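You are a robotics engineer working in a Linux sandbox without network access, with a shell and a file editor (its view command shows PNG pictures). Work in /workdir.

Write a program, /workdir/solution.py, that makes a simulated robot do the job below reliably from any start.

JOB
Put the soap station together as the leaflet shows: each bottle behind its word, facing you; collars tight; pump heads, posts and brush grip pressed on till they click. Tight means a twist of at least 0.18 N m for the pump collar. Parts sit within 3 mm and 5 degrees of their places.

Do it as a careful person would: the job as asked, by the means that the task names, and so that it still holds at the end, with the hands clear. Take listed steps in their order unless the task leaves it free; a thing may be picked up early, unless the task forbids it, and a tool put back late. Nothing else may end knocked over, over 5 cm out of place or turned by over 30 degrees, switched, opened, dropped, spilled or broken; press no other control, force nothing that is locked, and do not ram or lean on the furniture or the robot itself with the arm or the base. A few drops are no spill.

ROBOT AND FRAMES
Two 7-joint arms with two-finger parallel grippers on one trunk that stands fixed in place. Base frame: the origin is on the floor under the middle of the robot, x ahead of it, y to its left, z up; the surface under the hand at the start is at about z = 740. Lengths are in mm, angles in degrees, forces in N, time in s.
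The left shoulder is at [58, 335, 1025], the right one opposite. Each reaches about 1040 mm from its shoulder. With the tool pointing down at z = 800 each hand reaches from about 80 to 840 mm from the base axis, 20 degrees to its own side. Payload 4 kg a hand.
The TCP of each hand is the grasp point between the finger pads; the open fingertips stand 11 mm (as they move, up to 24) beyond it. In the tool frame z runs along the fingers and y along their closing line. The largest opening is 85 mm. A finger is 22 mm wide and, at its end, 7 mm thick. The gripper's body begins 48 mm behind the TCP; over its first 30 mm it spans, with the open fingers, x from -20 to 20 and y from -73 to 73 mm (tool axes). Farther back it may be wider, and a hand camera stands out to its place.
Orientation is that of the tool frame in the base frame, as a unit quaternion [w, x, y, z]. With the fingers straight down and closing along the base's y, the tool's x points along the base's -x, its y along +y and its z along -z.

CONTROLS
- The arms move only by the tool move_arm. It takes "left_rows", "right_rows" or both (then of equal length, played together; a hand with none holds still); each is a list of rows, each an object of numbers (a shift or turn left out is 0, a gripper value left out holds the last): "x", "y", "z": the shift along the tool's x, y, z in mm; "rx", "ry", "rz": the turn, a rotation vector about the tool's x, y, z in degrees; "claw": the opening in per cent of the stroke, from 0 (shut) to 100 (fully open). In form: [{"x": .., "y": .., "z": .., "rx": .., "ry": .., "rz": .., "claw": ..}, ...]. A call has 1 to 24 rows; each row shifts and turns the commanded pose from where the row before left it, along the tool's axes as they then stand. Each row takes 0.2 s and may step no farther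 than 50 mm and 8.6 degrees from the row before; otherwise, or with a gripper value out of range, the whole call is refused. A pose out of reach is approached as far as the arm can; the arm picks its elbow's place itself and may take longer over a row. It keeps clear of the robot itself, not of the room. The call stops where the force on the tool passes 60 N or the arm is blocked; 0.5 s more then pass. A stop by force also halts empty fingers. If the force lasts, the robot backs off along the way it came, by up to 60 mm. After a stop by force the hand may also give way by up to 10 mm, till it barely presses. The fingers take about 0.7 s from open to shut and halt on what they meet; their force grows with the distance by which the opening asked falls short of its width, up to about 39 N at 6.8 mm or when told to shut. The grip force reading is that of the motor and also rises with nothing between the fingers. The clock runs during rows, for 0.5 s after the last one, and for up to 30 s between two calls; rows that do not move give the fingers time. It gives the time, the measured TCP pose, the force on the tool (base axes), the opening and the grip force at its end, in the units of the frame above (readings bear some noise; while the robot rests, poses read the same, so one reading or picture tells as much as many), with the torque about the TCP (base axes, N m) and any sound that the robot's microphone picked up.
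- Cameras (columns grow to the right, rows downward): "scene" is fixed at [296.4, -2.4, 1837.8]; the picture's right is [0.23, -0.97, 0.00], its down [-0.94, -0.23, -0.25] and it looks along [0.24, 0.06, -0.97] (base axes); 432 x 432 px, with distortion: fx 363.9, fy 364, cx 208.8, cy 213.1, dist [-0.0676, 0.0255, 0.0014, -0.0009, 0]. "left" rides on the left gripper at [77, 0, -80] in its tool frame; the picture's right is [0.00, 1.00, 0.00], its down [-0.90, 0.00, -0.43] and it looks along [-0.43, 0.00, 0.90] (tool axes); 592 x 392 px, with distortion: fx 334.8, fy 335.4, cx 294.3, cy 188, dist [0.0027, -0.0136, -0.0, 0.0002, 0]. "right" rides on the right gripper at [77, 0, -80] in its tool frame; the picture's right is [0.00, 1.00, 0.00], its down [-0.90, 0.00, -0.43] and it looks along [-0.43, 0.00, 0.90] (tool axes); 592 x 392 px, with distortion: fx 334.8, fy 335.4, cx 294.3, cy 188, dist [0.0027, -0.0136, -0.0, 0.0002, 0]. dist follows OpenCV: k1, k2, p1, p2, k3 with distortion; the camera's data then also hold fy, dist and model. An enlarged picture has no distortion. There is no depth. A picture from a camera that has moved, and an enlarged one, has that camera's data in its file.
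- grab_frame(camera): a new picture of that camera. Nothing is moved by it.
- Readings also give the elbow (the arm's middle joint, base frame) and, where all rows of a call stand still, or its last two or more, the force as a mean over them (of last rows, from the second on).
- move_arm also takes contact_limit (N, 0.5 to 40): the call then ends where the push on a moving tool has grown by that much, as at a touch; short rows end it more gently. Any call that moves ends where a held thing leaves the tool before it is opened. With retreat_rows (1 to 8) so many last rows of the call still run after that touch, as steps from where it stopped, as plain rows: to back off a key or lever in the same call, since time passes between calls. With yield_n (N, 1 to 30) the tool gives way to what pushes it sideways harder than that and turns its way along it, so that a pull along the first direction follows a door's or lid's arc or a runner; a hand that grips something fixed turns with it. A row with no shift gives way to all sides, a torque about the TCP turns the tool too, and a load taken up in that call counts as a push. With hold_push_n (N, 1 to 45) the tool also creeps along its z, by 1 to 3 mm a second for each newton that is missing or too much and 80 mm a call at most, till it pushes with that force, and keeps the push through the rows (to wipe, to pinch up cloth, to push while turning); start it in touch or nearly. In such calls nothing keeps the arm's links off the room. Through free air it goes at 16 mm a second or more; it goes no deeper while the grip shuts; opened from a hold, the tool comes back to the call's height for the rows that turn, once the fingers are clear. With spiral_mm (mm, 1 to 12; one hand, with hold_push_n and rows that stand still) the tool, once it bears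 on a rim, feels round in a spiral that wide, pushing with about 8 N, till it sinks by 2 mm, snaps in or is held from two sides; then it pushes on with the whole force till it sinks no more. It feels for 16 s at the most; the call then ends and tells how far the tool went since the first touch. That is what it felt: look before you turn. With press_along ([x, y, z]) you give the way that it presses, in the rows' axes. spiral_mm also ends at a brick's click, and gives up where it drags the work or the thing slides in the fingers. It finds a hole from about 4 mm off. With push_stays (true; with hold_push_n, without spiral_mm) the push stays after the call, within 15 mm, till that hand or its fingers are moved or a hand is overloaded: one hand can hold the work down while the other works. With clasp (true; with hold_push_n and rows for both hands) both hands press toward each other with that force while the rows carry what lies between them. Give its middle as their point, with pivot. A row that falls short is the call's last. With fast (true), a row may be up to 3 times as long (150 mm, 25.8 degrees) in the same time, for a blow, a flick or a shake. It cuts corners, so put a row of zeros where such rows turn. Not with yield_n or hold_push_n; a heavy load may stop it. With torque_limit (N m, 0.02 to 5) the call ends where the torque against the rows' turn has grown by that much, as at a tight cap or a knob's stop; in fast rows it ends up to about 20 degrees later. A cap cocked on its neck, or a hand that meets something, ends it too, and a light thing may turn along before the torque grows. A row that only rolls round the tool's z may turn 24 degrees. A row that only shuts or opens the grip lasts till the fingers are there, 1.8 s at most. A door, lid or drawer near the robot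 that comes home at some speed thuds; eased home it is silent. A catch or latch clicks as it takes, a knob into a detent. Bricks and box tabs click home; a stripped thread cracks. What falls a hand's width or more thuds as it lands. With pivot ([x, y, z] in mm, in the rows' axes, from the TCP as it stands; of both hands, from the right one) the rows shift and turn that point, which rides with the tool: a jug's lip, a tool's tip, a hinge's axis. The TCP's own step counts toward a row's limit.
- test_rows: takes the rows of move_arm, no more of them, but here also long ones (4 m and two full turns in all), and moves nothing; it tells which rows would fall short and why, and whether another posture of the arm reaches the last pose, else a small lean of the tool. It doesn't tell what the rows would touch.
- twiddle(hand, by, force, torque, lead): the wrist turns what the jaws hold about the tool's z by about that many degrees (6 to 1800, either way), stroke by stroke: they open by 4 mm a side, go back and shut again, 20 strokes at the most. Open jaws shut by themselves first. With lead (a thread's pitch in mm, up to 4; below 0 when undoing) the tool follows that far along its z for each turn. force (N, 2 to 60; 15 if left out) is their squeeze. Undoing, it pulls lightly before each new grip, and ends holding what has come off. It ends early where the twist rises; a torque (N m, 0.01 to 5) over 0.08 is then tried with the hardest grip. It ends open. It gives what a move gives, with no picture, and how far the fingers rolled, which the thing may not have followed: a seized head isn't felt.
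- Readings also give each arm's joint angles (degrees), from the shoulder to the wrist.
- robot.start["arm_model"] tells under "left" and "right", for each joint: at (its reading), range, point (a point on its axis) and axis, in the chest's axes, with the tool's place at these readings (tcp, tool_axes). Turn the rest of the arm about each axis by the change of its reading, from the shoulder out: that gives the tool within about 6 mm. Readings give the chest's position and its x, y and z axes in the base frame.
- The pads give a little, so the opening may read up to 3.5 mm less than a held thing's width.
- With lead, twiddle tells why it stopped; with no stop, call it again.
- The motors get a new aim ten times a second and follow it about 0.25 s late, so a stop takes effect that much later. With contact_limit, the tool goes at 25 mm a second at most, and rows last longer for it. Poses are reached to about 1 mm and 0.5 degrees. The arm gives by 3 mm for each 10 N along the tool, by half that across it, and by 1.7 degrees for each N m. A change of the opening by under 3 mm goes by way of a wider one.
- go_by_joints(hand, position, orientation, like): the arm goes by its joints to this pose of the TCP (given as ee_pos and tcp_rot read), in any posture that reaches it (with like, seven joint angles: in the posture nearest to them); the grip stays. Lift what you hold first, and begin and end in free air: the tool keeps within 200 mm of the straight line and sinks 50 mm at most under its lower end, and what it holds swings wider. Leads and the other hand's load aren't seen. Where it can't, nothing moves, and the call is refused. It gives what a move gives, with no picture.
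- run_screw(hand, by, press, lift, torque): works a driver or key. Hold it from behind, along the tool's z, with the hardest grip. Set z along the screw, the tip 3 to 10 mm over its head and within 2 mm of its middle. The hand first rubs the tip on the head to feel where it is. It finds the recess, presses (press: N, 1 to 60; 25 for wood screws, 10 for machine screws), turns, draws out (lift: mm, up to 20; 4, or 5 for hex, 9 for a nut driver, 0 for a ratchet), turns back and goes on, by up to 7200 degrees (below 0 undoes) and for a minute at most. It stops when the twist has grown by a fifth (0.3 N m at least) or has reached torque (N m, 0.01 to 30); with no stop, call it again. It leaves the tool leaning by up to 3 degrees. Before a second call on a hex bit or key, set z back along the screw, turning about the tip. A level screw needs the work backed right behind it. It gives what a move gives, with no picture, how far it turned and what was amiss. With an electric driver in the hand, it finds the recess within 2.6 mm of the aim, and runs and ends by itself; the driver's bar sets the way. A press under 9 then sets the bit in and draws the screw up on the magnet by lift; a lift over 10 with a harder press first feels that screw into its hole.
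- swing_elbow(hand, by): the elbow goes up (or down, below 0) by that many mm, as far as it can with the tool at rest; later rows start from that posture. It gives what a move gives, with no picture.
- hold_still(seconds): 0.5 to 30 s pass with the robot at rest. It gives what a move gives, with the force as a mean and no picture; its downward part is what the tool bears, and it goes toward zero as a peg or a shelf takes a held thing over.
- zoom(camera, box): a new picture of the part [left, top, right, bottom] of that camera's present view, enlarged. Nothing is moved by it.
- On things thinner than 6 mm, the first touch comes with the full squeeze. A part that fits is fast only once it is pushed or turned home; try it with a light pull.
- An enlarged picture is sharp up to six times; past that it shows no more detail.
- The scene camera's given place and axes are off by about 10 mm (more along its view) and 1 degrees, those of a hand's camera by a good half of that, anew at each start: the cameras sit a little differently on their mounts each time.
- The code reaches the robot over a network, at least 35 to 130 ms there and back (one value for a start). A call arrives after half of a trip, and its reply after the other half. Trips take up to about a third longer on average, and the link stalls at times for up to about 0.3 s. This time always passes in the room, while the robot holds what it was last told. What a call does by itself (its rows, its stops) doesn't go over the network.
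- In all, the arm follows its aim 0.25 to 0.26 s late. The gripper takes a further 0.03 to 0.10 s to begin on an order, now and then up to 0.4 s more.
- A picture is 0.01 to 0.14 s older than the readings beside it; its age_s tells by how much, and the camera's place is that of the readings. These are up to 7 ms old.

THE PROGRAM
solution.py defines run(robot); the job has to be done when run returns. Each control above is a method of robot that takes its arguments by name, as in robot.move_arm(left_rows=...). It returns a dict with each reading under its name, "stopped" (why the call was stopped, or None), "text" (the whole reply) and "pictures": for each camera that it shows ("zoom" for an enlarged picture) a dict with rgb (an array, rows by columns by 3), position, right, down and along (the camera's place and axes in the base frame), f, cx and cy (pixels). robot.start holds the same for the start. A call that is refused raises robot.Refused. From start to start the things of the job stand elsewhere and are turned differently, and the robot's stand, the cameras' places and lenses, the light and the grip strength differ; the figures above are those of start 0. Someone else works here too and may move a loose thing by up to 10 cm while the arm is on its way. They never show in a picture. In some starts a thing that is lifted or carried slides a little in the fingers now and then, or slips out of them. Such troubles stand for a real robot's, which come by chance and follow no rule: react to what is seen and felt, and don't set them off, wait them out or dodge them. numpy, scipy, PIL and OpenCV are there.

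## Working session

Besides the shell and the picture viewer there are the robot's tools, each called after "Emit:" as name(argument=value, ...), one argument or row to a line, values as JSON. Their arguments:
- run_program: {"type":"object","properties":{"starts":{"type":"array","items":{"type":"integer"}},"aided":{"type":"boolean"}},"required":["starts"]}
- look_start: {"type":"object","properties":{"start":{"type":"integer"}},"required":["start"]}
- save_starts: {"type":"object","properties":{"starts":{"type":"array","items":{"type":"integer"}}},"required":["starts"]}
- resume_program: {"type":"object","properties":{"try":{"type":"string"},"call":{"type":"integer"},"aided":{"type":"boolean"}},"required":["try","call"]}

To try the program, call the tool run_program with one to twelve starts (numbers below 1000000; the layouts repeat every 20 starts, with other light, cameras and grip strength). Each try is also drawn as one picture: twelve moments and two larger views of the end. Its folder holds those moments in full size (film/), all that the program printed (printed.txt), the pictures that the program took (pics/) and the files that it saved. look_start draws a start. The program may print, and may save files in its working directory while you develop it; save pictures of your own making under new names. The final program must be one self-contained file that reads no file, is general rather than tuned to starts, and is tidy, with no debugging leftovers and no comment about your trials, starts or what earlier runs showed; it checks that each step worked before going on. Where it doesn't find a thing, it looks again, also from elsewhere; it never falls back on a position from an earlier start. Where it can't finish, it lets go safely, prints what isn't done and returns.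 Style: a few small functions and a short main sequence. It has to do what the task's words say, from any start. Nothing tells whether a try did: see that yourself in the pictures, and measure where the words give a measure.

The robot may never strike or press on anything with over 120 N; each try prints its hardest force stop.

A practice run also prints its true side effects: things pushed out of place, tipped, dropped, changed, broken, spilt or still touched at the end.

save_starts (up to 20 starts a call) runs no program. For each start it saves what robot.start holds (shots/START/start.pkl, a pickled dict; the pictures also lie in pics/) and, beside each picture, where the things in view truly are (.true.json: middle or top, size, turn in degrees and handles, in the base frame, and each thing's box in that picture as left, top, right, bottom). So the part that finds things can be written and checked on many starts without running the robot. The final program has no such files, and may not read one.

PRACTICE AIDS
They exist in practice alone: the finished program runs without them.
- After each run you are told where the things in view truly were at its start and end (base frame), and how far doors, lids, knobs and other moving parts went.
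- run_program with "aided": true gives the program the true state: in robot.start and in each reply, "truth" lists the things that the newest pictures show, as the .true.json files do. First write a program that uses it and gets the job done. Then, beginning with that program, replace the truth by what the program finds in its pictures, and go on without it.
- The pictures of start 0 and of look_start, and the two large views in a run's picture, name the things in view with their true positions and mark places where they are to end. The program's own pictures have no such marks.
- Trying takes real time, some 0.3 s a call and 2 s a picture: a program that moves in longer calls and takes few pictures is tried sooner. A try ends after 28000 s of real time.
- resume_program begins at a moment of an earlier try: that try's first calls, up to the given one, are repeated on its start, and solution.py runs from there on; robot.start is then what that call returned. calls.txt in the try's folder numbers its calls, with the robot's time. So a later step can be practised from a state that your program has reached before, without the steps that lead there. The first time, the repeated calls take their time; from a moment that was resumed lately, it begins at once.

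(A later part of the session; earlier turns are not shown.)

```bash
cd /workdir && for s in 40 41 58; do echo "--- $s"; dev/lg.py 013_start$s 0 999 | awk '/STEP DISHES pump head/,/STEP left post/' | grep -v "against\|TEAL\|WHITE\|STEP" | cut -c1-150; done
```

```text
--- 40
550 PLAN HEAD right 0.53 tilt -0.00 winds 77.39 244.32 cramp 0.02 0.09
560 FIT refit HEAD 0.77 [428.1 -165.9 749.5] yaw 78.4 tilt 0.0 | off [-0.9 0.1 0.5] true yaw 79.00 tilt 0
565 FIT hand HEAD 0.90 [428.4 -166.2 750.4] yaw 78.5 tilt 0.3 | off [-0.6 2.8 1.4] true yaw 70.00 tilt 1
574 FIT hand HEAD 1.00 [595. -86.5 921. ] yaw -89.8 tilt 0.3 | off [-1. -1.5 1. ] true yaw -98.00 tilt 1
574 FIT hand HEAD 0.95 [595. -86.4 921. ] yaw -90.1 tilt 0.6 | off [-1. -1.4 1. ] true yaw -98.00 tilt 1
574 slide [0. -0. 0.1 -0. -0.4 0.3] 1.00 0.95
577 r [608.1 -86.2 920.3] F [0.8 0.2 1.2] w 23.90 ["TOUCH's line, as far along as the tool got"]
577 touch 9.86
581 r [608.1 -86.6 910.8] F [0.3 -0.8 1.5] w 23.90 ['the right tool went since the first touch: [0.5, -0.2, -6.1]', 'heard: snap', 'it sank and bears 
582 pressed [1.5 -0.9 0.5]
584 FIT seated HEAD 0.80 [593.5 -85.9 894.1] yaw -90.5 tilt 0.8 | off [-1.5 -0.9 0.1] true yaw -98.00 tilt 1
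584 off its seat [-0.2 0.1 0.8 0.8 0.1 -0.4]
590 PLAN HEAD left 0.70 tilt 15.00 winds 242.37 192.90 cramp 0.02 0.11
594 FIT refit HEAD 0.76 [426.3 345.7 749.5] yaw -4.8 tilt 0.0 | off [0.3 -0.3 0.5] true yaw -5.00 tilt 0
598 FIT hand HEAD 0.84 [426. 345.4 749.5] yaw -4.8 tilt 0.6 | off [1. 0.4 0.5] true yaw -5.00 tilt 0
606 FIT hand HEAD 0.81 [595. -21.1 920.5] yaw -90.0 tilt 0.5 | off [0. 0.9 0.5] true yaw -90.00 tilt 0
606 FIT hand HEAD 0.80 [595.2 -21.2 921.1] yaw -90.1 tilt 0.7 | off [0.2 0.8 1.1] true yaw -90.00 tilt 0
606 slide [0.3 -0. -0.6 0. -0.3 0.1] 0.81 0.80
610 l [607.1 -20.1 918.6] F [0.5 -0.2 -0.6] w 24.60 ["TOUCH's line, as far along as the tool got"]
610 touch 6.88
623 l [606.9 -20.6 909.6] F [-0.4 0.4 1.5] w 24.60 ['the left tool went since the first touch: [-0.4, -0.2, -8.8]', 'heard: snap', 'it sank and bears 
624 pressed [1.7 -0.5 -1.9]
626 FIT seated HEAD 0.75 [596. -21. 891.5] yaw -89.8 tilt 3.2 | off [0. 1. -2.5] true yaw -90.00 tilt 1
626 off its seat [-0.6 0.6 -1.2 3.2 -0.4 0.3]
--- 41
584 PLAN HEAD right 0.47 tilt -0.00 winds 113.90 188.24 cramp 0.02 0.09
595 FIT refit HEAD 0.73 [443.3 176.5 749.5] yaw 9.7 tilt 0.0 | off [0.3 -0.5 0.5] true yaw 10.00 tilt 0
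599 FIT hand HEAD 0.76 [442.6 177.3 750.8] yaw 10.1 tilt 0.4 | off [-0.4 0.3 0.8] true yaw 10.00 tilt 0
606 FIT hand HEAD 0.79 [521.9 -105.7 919.3] yaw -92.2 tilt 0.7 | off [-0.1 -0.7 1.3] true yaw -92.00 tilt 0
606 FIT hand HEAD 0.85 [521.9 -105.7 919.5] yaw -92.2 tilt 1.9 | off [-0.1 -0.7 1.5] true yaw -92.00 tilt 0
606 slide [0.3 -0. 0.1 0. -1.2 0. ] 0.79 0.85
609 r [535.8 -106.9 919.2] F [0.3 0.6 -0.8] w 24.40 ["TOUCH's line, as far along as the tool got"]
609 touch 9.41
622 r [536.2 -106.5 893.1] F [0.8 -0.1 0.4] w 23.50 ['the right tool went since the first touch: [-0.5, 0.4, -22.6]', 'heard: snap', 'it sank and bear
623 pressed [1.6 0.2 -16.7]
625 FIT seated HEAD 0.38 [524.2 -105.7 876.4] yaw -95.7 tilt 1.0 | off [2.2 0.3 -17.6] true yaw -89.00 tilt 1
625 off its seat [0.5 3.6 -16.9 1. -0.2 -3.1]
625 PLAN HEAD right 0.50 tilt -0.00 winds 225.66 74.16 cramp 0.06 0.13
631 FIT refit HEAD 0.60 [438.5 96.6 749.5] yaw 132.4 tilt 0.0 | off [-0.5 -0.4 0.5] true yaw 133.00 tilt 0
635 FIT hand HEAD 0.43 [439.8 96.6 750.2] yaw 132.6 tilt 0.1 | off [-1.2 0.6 1.2] true yaw 123.00 tilt 0
644 FIT hand HEAD 0.57 [522.5 -38.4 919.3] yaw -92.6 tilt 0.4 | off [-0.5 -2.4 1.3] true yaw -99.00 tilt 3
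644 FIT hand HEAD 0.49 [523.5 -39. 918.3] yaw -93.2 tilt 1.4 | off [0.5 -3. 0.3] true yaw -99.00 tilt 3
644 slide [-1.5 0.2 1.3 -0. 1.2 0.6] 0.57 0.49
647 r [536.9 -38.9 916.5] F [0.8 -0.3 -1.1] w 24.00 ["TOUCH's line, as far along as the tool got"]
647 touch 6.21
657 r [538.7 -38.1 911. ] F [-0.3 -0.8 0.7] w 24.00 ['the right tool went since the first touch: [0.1, 0.7, -5.1]', 'heard: snap', 'it sank and bears 
657 pressed [2.5 0.8 0.9]
660 FIT seated HEAD 0.78 [525.1 -38.9 893.6] yaw -92.9 tilt 0.7 | off [0.1 -2.9 0.6] true yaw -99.00 tilt 3
660 off its seat [-1.1 1.7 0.1 -0.2 -0.6 -0.3]
--- 58
547 PLAN HEAD right 0.46 tilt -0.00 winds 97.88 176.58 cramp 0.02 0.10
554 FIT refit HEAD 0.76 [335.1 217.3 749.5] yaw 15.0 tilt 0.0 | off [1.1 -0.7 0.5] true yaw 14.00 tilt 0
558 FIT hand HEAD 0.85 [335.7 217.9 749.6] yaw 14.8 tilt 0.3 | off [-0.3 -1.1 -0.4] true yaw 20.00 tilt 0
565 FIT hand HEAD 0.80 [439.3 -58. 920.5] yaw -91.9 tilt 0.2 | off [0.3 -0. 0.5] true yaw -87.00 tilt 0
565 FIT hand HEAD 0.86 [438.9 -58.6 919.5] yaw -91.7 tilt 0.3 | off [-0.1 -0.6 -0.5] true yaw -87.00 tilt 0
565 slide [-0.6 0.1 1. -0. -0.4 -0.2] 0.80 0.86
568 r [455.2 -60.2 917.6] F [-0.4 -0.6 -1.6] w 23.90 ["TOUCH's line, as far along as the tool got"]
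568 touch 6.88
580 r [456.1 -59.6 908.7] F [0. -0.3 1.6] w 23.90 ['the right tool went since the first touch: [0.3, 0.0, -8.1]', 'heard: snap', 'it sank and bears ag
580 pressed [1.4 0.7 -2. ]
582 FIT seated HEAD 0.61 [440.3 -60.6 891.5] yaw -92.2 tilt 1.5 | off [-0.7 -0.6 -2.5] true yaw -87.00 tilt 1
582 off its seat [1. -0.1 -1.6 1.4 -0.1 -0.4]
582 PLAN HEAD right 0.39 tilt -0.00 winds 216.52 82.09 cramp 0.02 0.10
588 FIT refit HEAD 0.64 [424.6 -264.8 749.5] yaw 104.6 tilt 0.0 | off [-0.4 -0.8 0.5] true yaw 104.00 tilt 0
592 FIT hand HEAD 0.60 [424.9 -265.1 748.3] yaw 103.5 tilt 1.4 | off [-1.1 -0.1 -1.7] true yaw 101.00 tilt 0
601 FIT hand HEAD 0.61 [443.7 7.1 919.4] yaw -92.9 tilt 1.2 | off [1.7 -1.9 -1.6] true yaw -95.00 tilt 0
601 FIT hand HEAD 0.75 [444.1 7.6 919.2] yaw -95.0 tilt 1.7 | off [2.1 -1.4 -1.8] true yaw -95.00 tilt 0
601 slide [-0.1 0.3 -0. -0.1 -0.5 2.2] 0.61 0.75
604 r [457.8 5.9 920.6] F [0.2 -0.1 0. ] w 24.00 ["TOUCH's line, as far along as the tool got"]
604 touch 9.35
608 r [458. 5.2 908.7] F [0.2 -0.2 1.7] w 24.00 ['the right tool went since the first touch: [-0.2, -0.9, -8.5]', 'heard: snap', 'it sank and bears ag
609 pressed [-0.2 -0.6 -2.6]
611 FIT seated HEAD 0.88 [444.1 6.3 891.9] yaw -95.3 tilt 0.7 | off [1.1 -1.7 -2.1] true yaw -95.00 tilt 0
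611 off its seat [0.8 0.4 -1.5 0.6 -0.3 -3.5]
```

```bash
cd /workdir && wc -l src/*.py && ls
```

```text
  176 src/a_shapes.py
   93 src/b_parts.py
  158 src/c_see.py
   89 src/d_find.py
  138 src/e_arm.py
  199 src/f_bench.py
  104 src/g_plan.py
  207 src/h_job.py
   33 src/z_dev.py
 1197 total
build.sh
dev
mont.py
pics
runs
shots
solution.py
src
start0
```

```bash
cd /workdir && cat src/a_shapes.py src/b_parts.py
```

```text
"""Put the soap station together with two arms and their hand cameras.

Every thing is a small solid model. The models are matched to the pictures to find the things,
and the same models give the clearance for choosing grasps. Lengths are mm, angles degrees.
"""
import functools
import itertools

import cv2
import numpy as np
from numpy.linalg import inv, norm
from scipy.spatial.transform import Rotation

TABLE = 740.0


class Unfinished(Exception):
    """A step can't be done."""


# ---------------------------------------------------------------- poses

def pose(at=(0, 0, 0), yaw=0.0, pitch=0.0):
    cy, sy, cp, sp = (f(np.radians(a)) for a in (yaw, pitch) for f in (np.cos, np.sin))
    return np.array([[cy * cp, -sy, cy * sp, at[0]], [sy * cp, cy, sy * sp, at[1]],
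                     [-sp, 0, cp, at[2]], [0, 0, 0, 1]])


def nudge(step):
    """The pose of a shift and a rotation vector, six numbers."""
    T = pose(step[:3])
    T[:3, :3] = Rotation.from_rotvec(step[3:], degrees=True).as_matrix()
    return T


def step_of(T):
    return np.r_[T[:3, 3], Rotation.from_matrix(T[:3, :3]).as_rotvec(degrees=True)]


def apply(T, points):
    return np.asarray(points, float) @ T[:3, :3].T + T[:3, 3]


def raised(T, height):
    return pose((0, 0, height)) @ T


def yaw_of(T):
    return np.degrees(np.arctan2(-T[0, 1], T[1, 1]))


def wrap(angle):
    return (angle + 180) % 360 - 180


# ---------------------------------------------------------------- shapes

def box(x0, x1, y0, y1, z0, z1, corner=0.0, fillet=0.0):
    return (x0 + x1) / 2, (y0 + y1) / 2, (x1 - x0) / 2, (y1 - y0) / 2, z0, z1, corner, fillet, 1


def disc(radius, z0, z1, x=0.0, y=0.0, fillet=0.0):
    return x, y, radius, radius, z0, z1, radius, fillet, 1


def cut(solid):
    """The solid as a hollow, open at the top."""
    return *solid[:-1], -1


def outline(x, y, a, b, corner, spacing):
    """Points round a rounded rectangle, with their outward normals."""
    points, normals = [], []
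    for quarter, (along, across) in enumerate([(b, a), (a, b)] * 2):
        count = int(np.ceil(2 * (along - corner) / spacing))
        side = np.c_[np.full(count, across), (along - corner) * ((2 * np.arange(count) + 1) / count - 1)]
        arc = max(5, int(1.6 * corner / spacing)) if corner > 2 else 1
        angles = (np.arange(arc) + 0.5) * np.pi / 2 / arc
        fan = np.c_[np.cos(angles), np.sin(angles)]
        turn = pose(yaw=90 * quarter)[:2, :2].T
        points.append(np.r_[side, [across - corner, along - corner] + corner * fan] @ turn + (x, y))
        normals.append(np.r_[np.tile([1, 0], (count, 1)), fan] @ turn)
    return np.concatenate(points), np.concatenate(normals)


def rounded(a, b, radius):
    """Signed distance from a rounded corner, given those from its two faces."""
    a, b = a + radius, b + radius
    return np.hypot(np.maximum(a, 0), np.maximum(b, 0)) + np.minimum(np.maximum(a, b), 0) - radius


class Shape:
    """Upright rounded boxes, added and cut in their order. The origin is the middle of the foot."""

    def __init__(self, *solids):
        self.solids = np.array(solids, float)
        self.spacing = 2 + self.solids[:, 2:4].max() / 50
        self.outlines = [outline(*s[:4], s[6], self.spacing) for s in self.solids]
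        self.skin = np.concatenate([self.hoops(s) for s in self.solids if s[8] > 0])
        self.radius = norm(self.skin[:, :2], axis=1).max()
        self.height = self.skin[:, 2].max()
        self.middle = (self.skin.min(0) + self.skin.max(0)) / 2
        self.span = norm(self.skin - self.middle, axis=1).max()

    @staticmethod
    def hoops(solid):
        ring = outline(*solid[:4], solid[6], 14)[0]
        heights = np.linspace(solid[4], solid[5], int((solid[5] - solid[4]) / 20) + 2)
        return np.c_[np.tile(ring, (len(heights), 1)), heights.repeat(len(ring))]

    def distance(self, points):
        """Signed distance of the points from the surface."""
        x, y, a, b, z0, z1, corner, fillet, sign = self.solids.T[:, :, None]
        flat = rounded(abs(points[:, 0] - x) - a, abs(points[:, 1] - y) - b, corner)
        whole = rounded(flat, np.maximum(z0 - points[:, 2], np.where(sign > 0, points[:, 2] - z1, -1e3)), fillet)
        total = np.inf
        for each, added in zip(whole, sign[:, 0] > 0):
            total = np.minimum(total, each) if added else np.maximum(total, -each)
        return total

    def edges(self, eye):
        """Rims and contours as they may show from eye: points and their directions."""
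        points, directions = [], []
        for solid, (ring, normal) in zip(self.solids, self.outlines):
            z0, z1, corner, fillet = solid[4:8]
            facing = ((eye[:2] - ring) * normal).sum(1)
            for z, up in ((z1, 1), (z0, -1)):
                slope = np.arctan2(-up * facing, eye[2] - z)
                keep = slope > -0.1 if fillet > 1.5 else np.ones(len(ring), bool)
                slope = np.where(slope > 0, slope.clip(None, np.pi / 2), np.pi / 4 * (fillet <= 1.5))
                rim = np.c_[ring - fillet * (1 - np.cos(slope))[:, None] * normal,
                            z - up * fillet * (1 - np.sin(slope))]
                points.append(rim[keep])
                directions.append(np.c_[-normal[:, 1], normal[:, 0], 0 * slope][keep])
            heights = np.arange(z0 + fillet + 2, z1 - fillet - 1, self.spacing)
            for spot in self.contour(solid, eye):
                points.append(np.c_[np.tile(spot, (len(heights), 1)), heights])
                directions.append(np.tile([0, 0, 1], (len(heights), 1)))
        return np.concatenate(points), np.concatenate(directions)

    @staticmethod
    def contour(solid, eye):
        """The two spots of a solid's outline that rays from eye just touch."""
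        middle, corner = solid[:2], solid[6]
        hubs = middle + (solid[2:4] - corner) * [[1, 1], [1, -1], [-1, -1], [-1, 1]]
        rays = (hubs - eye[:2]) @ [1, 1j]
        if (abs(eye[:2] - middle) < solid[2:4] + 1).all():
            return []
        spots = []
        for side in (1, -1):
            touch = rays * np.exp(1j * side * np.arcsin(corner / abs(rays)))
            k = np.argmax(side * np.angle(touch / rays.mean()))
            out = 1j * side * touch[k] / abs(touch[k])
            spots.append(hubs[k] + corner * np.array([out.real, out.imag]))
        return spots


def fingertip(opening):
    """How far the fingertips stand beyond the TCP."""
    return 24 - 57 * (1 - np.cos(np.arcsin(opening / 114 - 0.087)))


def fingers(opening):
    """Both fingers with their links, as solids in the tool frame."""
    tip, half = fingertip(opening), opening / 2
    parts = [(11, half, half + 8, tip - 38, tip), (11, half + 5, half + 15, tip - 38, tip - 12),
             (13, half + 3, half + 21, tip - 46, tip - 36), (14, half + 3, half + 32, tip - 60, tip - 44),
             (19, 18 + half / 4, 42 + half * 0.75, tip - 70, tip - 58), (19, 18 + half / 4, 53 + half / 2, -75, tip - 70)]
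    return [box(-x, x, *sorted((side * y0, side * y1)), z0, z1) for x, y0, y1, z0, z1 in parts for side in (1, -1)]


@functools.lru_cache(None)
def hand(opening):
    """The whole hand with camera and wrist, in the tool frame."""
    return Shape(*fingers(opening), box(-20, 20, -25, 25, -78, -48), box(-30, 30, -70, 70, -100, -75),
                 disc(45, -200, -90), box(52, 102, -23, 23, -110, -68))


# ---------------------------------------------------------------- the parts

class Kind(Shape):
    """A shape with its colour, the turn after which it looks the same, and how it is held and seated.

    grip: height of the fingertips on it; width: between the fingers; grip_yaws: ways the fingers may close;
    rests: height of its foot while it waits; entry: how far above its seat it first meets its place;
    click: it has to be pressed till it clicks; worded: one face bears a word.
    """

    def __init__(self, *solids, colour=None, period=0, grip=0, width=0, grip_yaws=range(0, 360, 20),
                 grip_at=(0, 0), rests=0, entry=0, click=False, worded=False):
        super().__init__(*solids)
        self.colour, self.period, self.rests, self.worded = colour, period, rests, worded
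        self.grip, self.width, self.grip_yaws, self.grip_at = grip, width, grip_yaws, grip_at
        self.entry, self.click = entry, click


def bottle(colour):
    return Kind(box(-26, 26, -26, 26, 0, 94, corner=4, fillet=4), disc(12.5, 94, 110), cut(disc(9.5, 90, 110)),
                colour=colour, period=90, grip=96, width=25, entry=22, worded=True)


ACROSS = (90, 270)
BASE = Kind(box(-152, 152, -65, 65, 0, 34), cut(box(-147.5, 20.2, -60.2, 34.2, 12, 34)),
            cut(box(24.8, 79.3, -40.2, 14.2, 12, 34)), cut(box(91, 145.5, -40.2, 14.2, 12, 34)),
            disc(29.3, 12, 21, -105.2, -13), cut(disc(26, 12, 21, -105.2, -13)),
            disc(4, 34, 48, -138.1, 52), disc(4, 34, 48, 1.9, 52),
            colour="grey", period=360, grip=14, width=5, grip_yaws=ACROSS, grip_at=(22.5, -4))
GRATE = Kind(box(-34, 34, -45, 45, 0, 6), *(cut(box(-28, 28, y - 2.8, y + 2.8, 0, 6)) for y in np.arange(-2.5, 3) * 13.7),
             box(-12, 12, -6, 6, 6, 28), colour="teal", period=180, grip=9, width=24, grip_yaws=ACROSS, entry=22)
DIVIDER = Kind(box(-3, 3, -46, 46, 0, 62), colour="teal", period=180, grip=45, width=6, grip_yaws=ACROSS,
               rests=12, entry=22)
BRUSH = Kind(disc(24, 0, 18, fillet=2), disc(25, 18, 33, fillet=1), disc(5, 33, 44), colour="brown", grip=19, width=50, entry=9)
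GRIP = Kind(disc(13, 0, 12), disc(18, 12, 32, fillet=4), colour="brown", grip=10, width=36, entry=11, click=True)
WHITE, TEAL = bottle("white"), bottle("teal")
INSERT = Kind(disc(2.5, 0, 58), disc(8, 58, 86), disc(12.5, 86, 88), disc(7, 88, 102), disc(4.5, 102, 120),
              colour="steel", grip=91, width=14, rests=10, entry=86)
COLLAR = Kind(disc(16.5, 0, 18, fillet=1), cut(disc(7.7, 0, 18)), colour="steel", grip=2.5, width=34, entry=42)
HEAD = Kind(disc(12.5, 0, 19, fillet=2), box(-3, 3, -42, -11, 11, 17, corner=3, fillet=3), colour="black", period=360,
            grip=2.5, width=25, grip_yaws=(50, 70, 90, 110, 130, 230, 250, 270, 290, 310), entry=12, click=True)
POST = Kind(disc(7.5, 0, 105), disc(4, 105, 118), colour="steel", grip=75, width=15, rests=12, entry=14, click=True)
RAIL = Kind(box(-83, 83, -9, 9, 0, 12, corner=2, fillet=1), cut(disc(4.5, 0, 12, -70)), cut(disc(4.5, 0, 12, 70)),
            colour="teal", period=180, grip=2.5, width=18, grip_yaws=(0, 180), entry=13)

FOOTPRINT, TURNING_CIRCLE = Shape(BASE.solids[0]), Shape(disc(166, 0, 34))
HOLDER = Shape(box(-68, 68, -40, 40, 0, 8), box(-58, 58, -28, 28, 8, 96))
BOARD = Shape(box(-54, 117, -50, 50, 0, 12), box(-40, 40, -14, 14, 12, 26), box(74, 99, -46, 46, 12, 26))
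LEAFLET = Shape(box(0, 300, -215, 215, -60, 2))

# The leaflet's steps in their order: name, kind, and its seat in the frame of the base.
STEPS = [("sponge grate", GRATE, (-16.15, -13, 12)), ("sponge divider", DIVIDER, (-60, -13, 12)),
         ("brush head", BRUSH, (-105.2, -13, 12)), ("brush grip", GRIP, (-105.2, -13, 45)),
         ("HANDS bottle", WHITE, (52.1, -13, 12)), ("DISHES bottle", TEAL, (118.2, -13, 12)),
         ("DISHES insert", INSERT, (118.2, -13, 36)), ("HANDS insert", INSERT, (52.1, -13, 36)),
         ("DISHES collar", COLLAR, (118.2, -13, 114)), ("HANDS collar", COLLAR, (52.1, -13, 114)),
         ("DISHES pump head", HEAD, (118.2, -13, 144)), ("HANDS pump head", HEAD, (52.1, -13, 144)),
         ("left post", POST, (-138.1, 52, 34)), ("right post", POST, (1.9, 52, 34)),
         ("cloth rail", RAIL, (-68.1, 52, 139))]


class Thing:
    def __init__(self, kind, T):
        self.kind, self.T = kind, T

    @property
    def skin(self):
        return apply(self.T, self.kind.skin)

    def distance(self, points):
        return self.kind.distance(apply(inv(self.T), points))

    def gap(self, others, most=30.0):
        """The room between this thing and the nearest of the others."""
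        skin = self.skin
        for other in nearby(skin, others, most):
            most = min(most, other.distance(skin).min(), self.distance(other.skin).min())
        return most


def nearby(points, things, within):
    low, high = points.min(0, initial=1e4), points.max(0, initial=-1e4)
    for thing in things:
        middle = apply(thing.T, thing.kind.middle)
        if norm(middle - middle.clip(low, high)) < thing.kind.span + within:
            yield thing


def clearance(points, things, most=30.0):
    """Distance of each point from the nearest of the things."""
    return np.min([np.full(len(points), most), *(thing.distance(points) for thing in nearby(points, things, most))], axis=0)
```

```bash
cd /workdir && cat src/c_see.py src/d_find.py
```

```text
# ---------------------------------------------------------------- seeing

# Ranges of log(R/G), log(G/B) and log(G), each counted from the table's own colour.
COLOURS = {"table": ((-0.07, 0.07), (-0.07, 0.07), (-0.35, 0.3)),
           "teal": ((-9, -0.55), (-0.45, -0.15), (-2, 1)),
           "grey": ((-0.38, -0.22), (-0.36, -0.22), (-1.2, 0.05)),
           "white": ((-0.3, -0.15), (-0.32, -0.15), (0.2, 2)),
           "steel": ((-0.3, -0.14), (-0.33, -0.16), (-0.15, 2)),
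           "black": ((-0.33, -0.15), (-0.35, -0.15), (-9, -0.4)),
           "brown": ((-0.08, 0.3), (-0.18, 0.03), (-1.6, -0.35))}


def camera_pose(picture):
    T = pose(picture["position"])
    T[:3, :3] = Rotation.from_matrix(np.c_[picture["right"], picture["down"], picture["along"]]).as_matrix()
    return T


class View:
    """A hand camera's picture without distortion. The fingers are masked out."""

    def __init__(self, picture, arm):
        self.arm, self.told = arm, camera_pose(picture)
        self.K = np.array([[picture["f"], 0, picture["cx"]], [0, picture.get("fy", picture["f"]), picture["cy"]], [0, 0, 1]])
        size = picture["rgb"].shape[1::-1]
        maps = cv2.initUndistortRectifyMap(self.K, np.array(picture.get("dist", [0.0] * 5)), None, self.K, size, cv2.CV_32FC1)
        rgb = cv2.remap(picture["rgb"].astype(np.float32), *maps, cv2.INTER_CUBIC, borderMode=cv2.BORDER_REPLICATE)
        self.image = np.log(cv2.GaussianBlur(rgb, (0, 0), 0.7).clip(0) + 20)
        self.free = self.beside(Thing(Shape(*fingers(arm.opening)), arm.T), 4)
        self.free[[0, 1, -2, -1]] = self.free[:, [0, 1, -2, -1]] = 0
        red, green, blue = np.log(cv2.GaussianBlur(rgb, (0, 0), 1).clip(0) + 4).transpose(2, 0, 1)
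        wooden = (abs(red - green - 0.24) < 0.14) & (abs(green - blue - 0.3) < 0.14) & (green > 4.2)
        self.tones = [tone - np.median(tone[wooden] if wooden.any() else tone) for tone in (red - green, green - blue, green)]

    @property
    def T(self):
        return self.told @ self.arm.camera_error

    def project(self, points):
        q = apply(inv(self.T), points) @ self.K.T
        return q[..., :2] / q[..., 2:].clip(1)

    @staticmethod
    def read(image, pixels):
        return cv2.remap(image, np.float32(pixels), None, cv2.INTER_LINEAR)

    def colour(self, name):
        outside = [np.maximum(low - tone, tone - high) / margin
                   for tone, (low, high), margin in zip(self.tones, COLOURS[name], (0.08, 0.08, 0.2))]
        return (1 - np.max(outside, axis=0)).clip(0, 1)

    def beside(self, thing, margin):
        """A mask of the pixels that lie farther than margin from the thing."""
        mask = np.ones(self.image.shape[:2], np.float32)
        for solid in thing.kind.solids[thing.kind.solids[:, 8] > 0]:
            corners = self.project(apply(thing.T, Shape.hoops(solid))).clip(-9000, 9000)
            cv2.fillConvexPoly(mask, cv2.convexHull(corners.round().astype(np.int32)), 0)
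        return cv2.erode(mask, np.ones((2 * margin + 1,) * 2))

    def level_edges(self):
        """How clear an edge is at each pixel, as a vector at twice its angle on a level plane."""
        image = cv2.GaussianBlur(self.image, (0, 0), 350 / (self.T[2, 3] - TABLE))
        across, down = (cv2.Sobel(image, -1, *order, scale=1 / 8) for order in ((1, 0), (0, 1)))
        rows, columns = np.indices(image.shape[:2], np.float32)[..., None]
        plane = np.complex64(self.K @ self.T[:2, :3].T @ (1, 1j))
        doubled = ((across * (plane[0] - columns * plane[2]) + down * (plane[1] - rows * plane[2])) ** 2).sum(2)
        strength = (across ** 2 + down ** 2).sum(2)
        return doubled / (abs(doubled) + 1e-6) * strength / (strength + 0.001)

    def shows(self, points, things):
        """Which points lie in the picture with neither a finger nor one of the things before them."""
        seen = self.read(self.free, self.project(points)[None])[0] > 0.99
        seen[seen] = unhidden(points[seen], self.T[:3, 3], things)
        return seen

    def snap(self, T, points, directions, reach):
        """Seek an edge across the model's at each point; give the points with one, its pixel and its normal."""
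        pixels = self.project(apply(T, points))
        along = self.project(apply(T, points + 0.2 * directions)) - pixels
        normal = along[:, ::-1] * (1, -1) / norm(along, axis=1, keepdims=True).clip(1e-9)
        offsets = np.arange(-reach - 1, reach + 1.1, 0.5)
        track = pixels[:, None] + offsets[:, None] * normal[:, None]
        strip = sum(self.read(self.image, track + side * normal[:, None, ::-1] * (1, -1)) for side in (-1.5, 0, 1.5)) / 3
        slope = norm(strip[:, 2:] - strip[:, :-2], axis=2) * (self.read(self.free, track)[:, 1:-1] > 0.99)
        before, peak, after = slope[:, :-2], slope[:, 1:-1], slope[:, 2:]
        merit = (peak > np.maximum(before, after)) * (peak > 0.025) * np.sqrt(peak) * np.exp(-(offsets[2:-2] / reach) ** 2)
        best = np.arange(len(points)), merit.argmax(1)
        bend = (before + after - 2 * peak)[best].clip(None, -1e-6)
        shift = offsets[2:-2][best[1]] + 0.25 * (before - after)[best] / bend
        found = merit[best] > 0
        return points[found], (pixels + shift[:, None] * normal)[found], normal[found]


def unhidden(points, eye, things):
    """March from each point to the eye and tell which ways pass through nothing."""
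    rays = (eye - points) / norm(eye - points, axis=1, keepdims=True)
    gone, free = np.full(len(points), 1.0), np.ones(len(points), bool)
    for _ in range(24):
        going = np.flatnonzero(free & (gone < 220))
        if not len(going):
            break
        gap = clearance(points[going] + gone[going, None] * rays[going], things)
        free[going] = gap > -0.25
        gone[going] += np.maximum(gap, 1 + gone[going] / 8)
    return free


def visible_edges(thing, view, others):
    """The thing's edges that the view can show, in the thing's own frame."""
    points, directions = thing.kind.edges(apply(inv(thing.T), view.T[:3, 3]))
    seen = view.shows(apply(thing.T, points), [thing, *others])
    seen &= apply(thing.T, points)[:, 2] > TABLE - 3
    return points[seen], directions[seen]


FLAT = (20, 20, 0, 0, 0, 10)


def robust_solve(misses, x, scale):
    """Gauss-Newton steps that keep both the misses and x small; far misses count little."""
    for _ in range(4):
        now = misses(x)
        slopes = np.array([misses(x + step) - now for step in 1e-4 * np.eye(len(x))]) / 1e-4
        weighted = slopes / (1 + (now / scale) ** 2)
        x = x - np.linalg.solve(weighted @ slopes.T + 4 * np.eye(len(x)), weighted @ now + 4 * x)
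    return x


def fit(thing, views, others=(), reach=8, freedom=FLAT, frame=None, calibrate=False):
    """Move the thing till its edges lie on those in the views; return the share that do, or nan if it is hidden.

    freedom: how far it may have shifted and turned along the axes of frame (its own if left out).
    With calibrate, the error of the camera's mount is found along with it.
    """
    frame, start, error = thing.T if frame is None else frame, thing.T, views[0].arm.camera_error
    spread = np.r_[freedom, (10, 10, 10, 1, 1, 1) if calibrate else ()]

    def misses(x):
        thing.T = frame @ nudge(x[:6] * spread[:6]) @ inv(frame) @ start
        if calibrate:
            views[0].arm.camera_error = error @ nudge(x[6:] * spread[6:])
        return np.concatenate([((view.project(apply(thing.T, points)) - pixels) * normal).sum(1)
                               for view, points, pixels, normal in matches])

    x = np.zeros(len(spread))
    for turn, width in enumerate((reach, reach * 0.6, 3, 2)):
        if turn % 2 == 0:
            edges = [(view, *visible_edges(thing, view, others)) for view in views]
            if sum(len(points) for _, points, _ in edges) < 20:
                return np.nan
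        matches = [(view, *view.snap(thing.T, points, directions, width)) for view, points, directions in edges if len(points)]
        if sum(len(match[1]) for match in matches) < 12:
            return 0.0
        x = robust_solve(misses, x, width / 4)
        share = (abs(misses(x)) < 1).sum() / sum(len(points) for _, points, _ in edges)
    return share


class Mosaic:
    """Views laid over each other on level planes, where only what lies at that height agrees."""

    CELL = 2.0

    def __init__(self, views, low, high):
        self.views, self.low = views, complex(*low)
        self.size = tuple(int(n) for n in (np.array(high) - low) / self.CELL)
        self.masks = [view.free for view in views]
        self.edges = [view.level_edges() for view in views]

    def explain(self, thing):
        """Leave the thing's pixels out from now on."""
        self.masks = [mask * view.beside(thing, 2) for mask, view in zip(self.masks, self.views)]

    def layers(self, heights, colour):
        """At each height: the share of views that show the colour, and their mean edge."""
        stacks = [np.dstack([np.ones_like(mask), view.colour(colour), edges.real, edges.imag]) * mask[..., None]
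                  for view, mask, edges in zip(self.views, self.masks, self.edges)]
        for z in heights:
            plane = np.array([[self.CELL, 0, self.low.real], [0, self.CELL, self.low.imag], [0, 0, z], [0, 0, 1]])
            total = sum(cv2.warpPerspective(stack, view.K @ inv(view.T)[:3] @ plane, self.size, flags=cv2.INTER_LINEAR | cv2.WARP_INVERSE_MAP)
                        for view, stack in zip(self.views, stacks))
            total /= total[..., :1] + 0.3
            yield total[..., 1].copy(), total[..., 2] + 1j * total[..., 3]

    def offsets(self, shifts):
        """Shifts, given as x + iy, as steps through a flattened layer."""
        return (np.round(shifts.imag / self.CELL) * self.size[0] + np.round(shifts.real / self.CELL)).astype(np.int32)

    def spots(self, cells):
        return self.low + self.CELL * (cells % self.size[0] + 1j * (cells // self.size[0]))

    def search(self, kind, rest, area=True):
        """Scores and poses, best first, for a thing that stands as rest does but for its place and yaw."""
        rims, inward, heights = top_rims(Thing(kind, rest))
        levels, counts = np.unique(heights, return_counts=True)
        layers = list(self.layers(levels, kind.colour))
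        width, least = (45, 0.6) if kind.radius > 100 else (9, 0.12)
        likely = (cv2.blur(layers[counts.argmax()][0], (width, width)) > least) & area
        cells = np.flatnonzero(likely).astype(np.int32)
        yaws = np.arange(0, kind.period or 1, max(2, 200 / kind.radius))
        scores = np.zeros((len(yaws), len(cells)))
        for score, turn in zip(scores, np.exp(1j * np.radians(yaws))):
            coloured = edged = 0
            for z, (share, edges) in zip(levels, layers):
                rim, normal = rims[heights == z] * turn, inward[heights == z] * turn
                coloured += share.take(self.offsets(rim + 2.5 * normal)[:, None] + cells, mode="clip").sum(0)
                edged += (np.complex64(normal.conj() ** 2) @ edges.take(self.offsets(rim)[:, None] + cells, mode="clip")).real
            score[:] = coloured * edged / len(rims) ** 2
        best, spots, found = scores.max(0), self.spots(cells), []
        while len(found) < 8 and best.max(initial=0) > 0.05:
            k = best.argmax()
            found.append((best[k], pose((spots[k].real, spots[k].imag, 0), yaws[scores[:, k].argmax()]) @ rest))
            best[abs(spots - spots[k]) < 20] = 0
        return found

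    def table(self):
        """The share of views that show bare table, and a mask of the table with all that stands in its midst."""
        share = next(self.layers([TABLE], "table"))[0]
        bare = cv2.morphologyEx(np.uint8(share > 0.35), cv2.MORPH_OPEN, np.ones((5, 5)))
        return share, cv2.morphologyEx(np.pad(bare, 50), cv2.MORPH_CLOSE, np.ones((91, 91)))[50:-50, 50:-50] > 0


def top_rims(thing):
    """Up to some 80 points of the outlines seen from above and their inward normals, both as x + iy, and their heights."""
    eye = thing.T[:3, 3] + (0, 0, 3000)
    points, directions = thing.kind.edges(apply(inv(thing.T), eye))
    points, directions = apply(thing.T, points), directions @ thing.T[:3, :3].T
    keep = unhidden(points, eye, [thing]) & (abs(directions[:, 2]) < 0.5) & (thing.distance(points + (0, 0, 5)) > 0.7)
    keep = np.random.default_rng(0).permutation(np.flatnonzero(keep))[:80]
    points, normals = points[keep], np.cross((0, 0, 1), directions[keep])
    normals *= np.sign(thing.distance(points - normals - (0, 0, 1)) - thing.distance(points + normals - (0, 0, 1)))[:, None]
    return points[:, :2] @ (1, 1j), normals[:, :2] @ (1, 1j), 2 * np.round(points[:, 2] / 2)


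def lettering(bottle, views, others):
    """How the band with the word stands out on the bottle's front, in the best view of it; nan if none shows it."""
    strips = [[(x, -26, z) for x in range(-19, 20, 2)] for z in (46, 48, 50, 58, 60, 62, 70, 72, 74)]
    points, best, mark = apply(bottle.T, strips), 250, np.nan
    for view in views:
        pixels = view.project(points)
        area = cv2.contourArea(np.float32(pixels[[0, 0, -1, -1], [0, -1, -1, 0]]))
        if area > best and view.shows(points.reshape(-1, 3), [bottle, *others]).all():
            below, band, above = view.read(view.image, pixels)[..., 0].reshape(3, 3, -1).mean(1)
            best, mark = area, abs(np.median(band - (below + above) / 2))
    return mark
```

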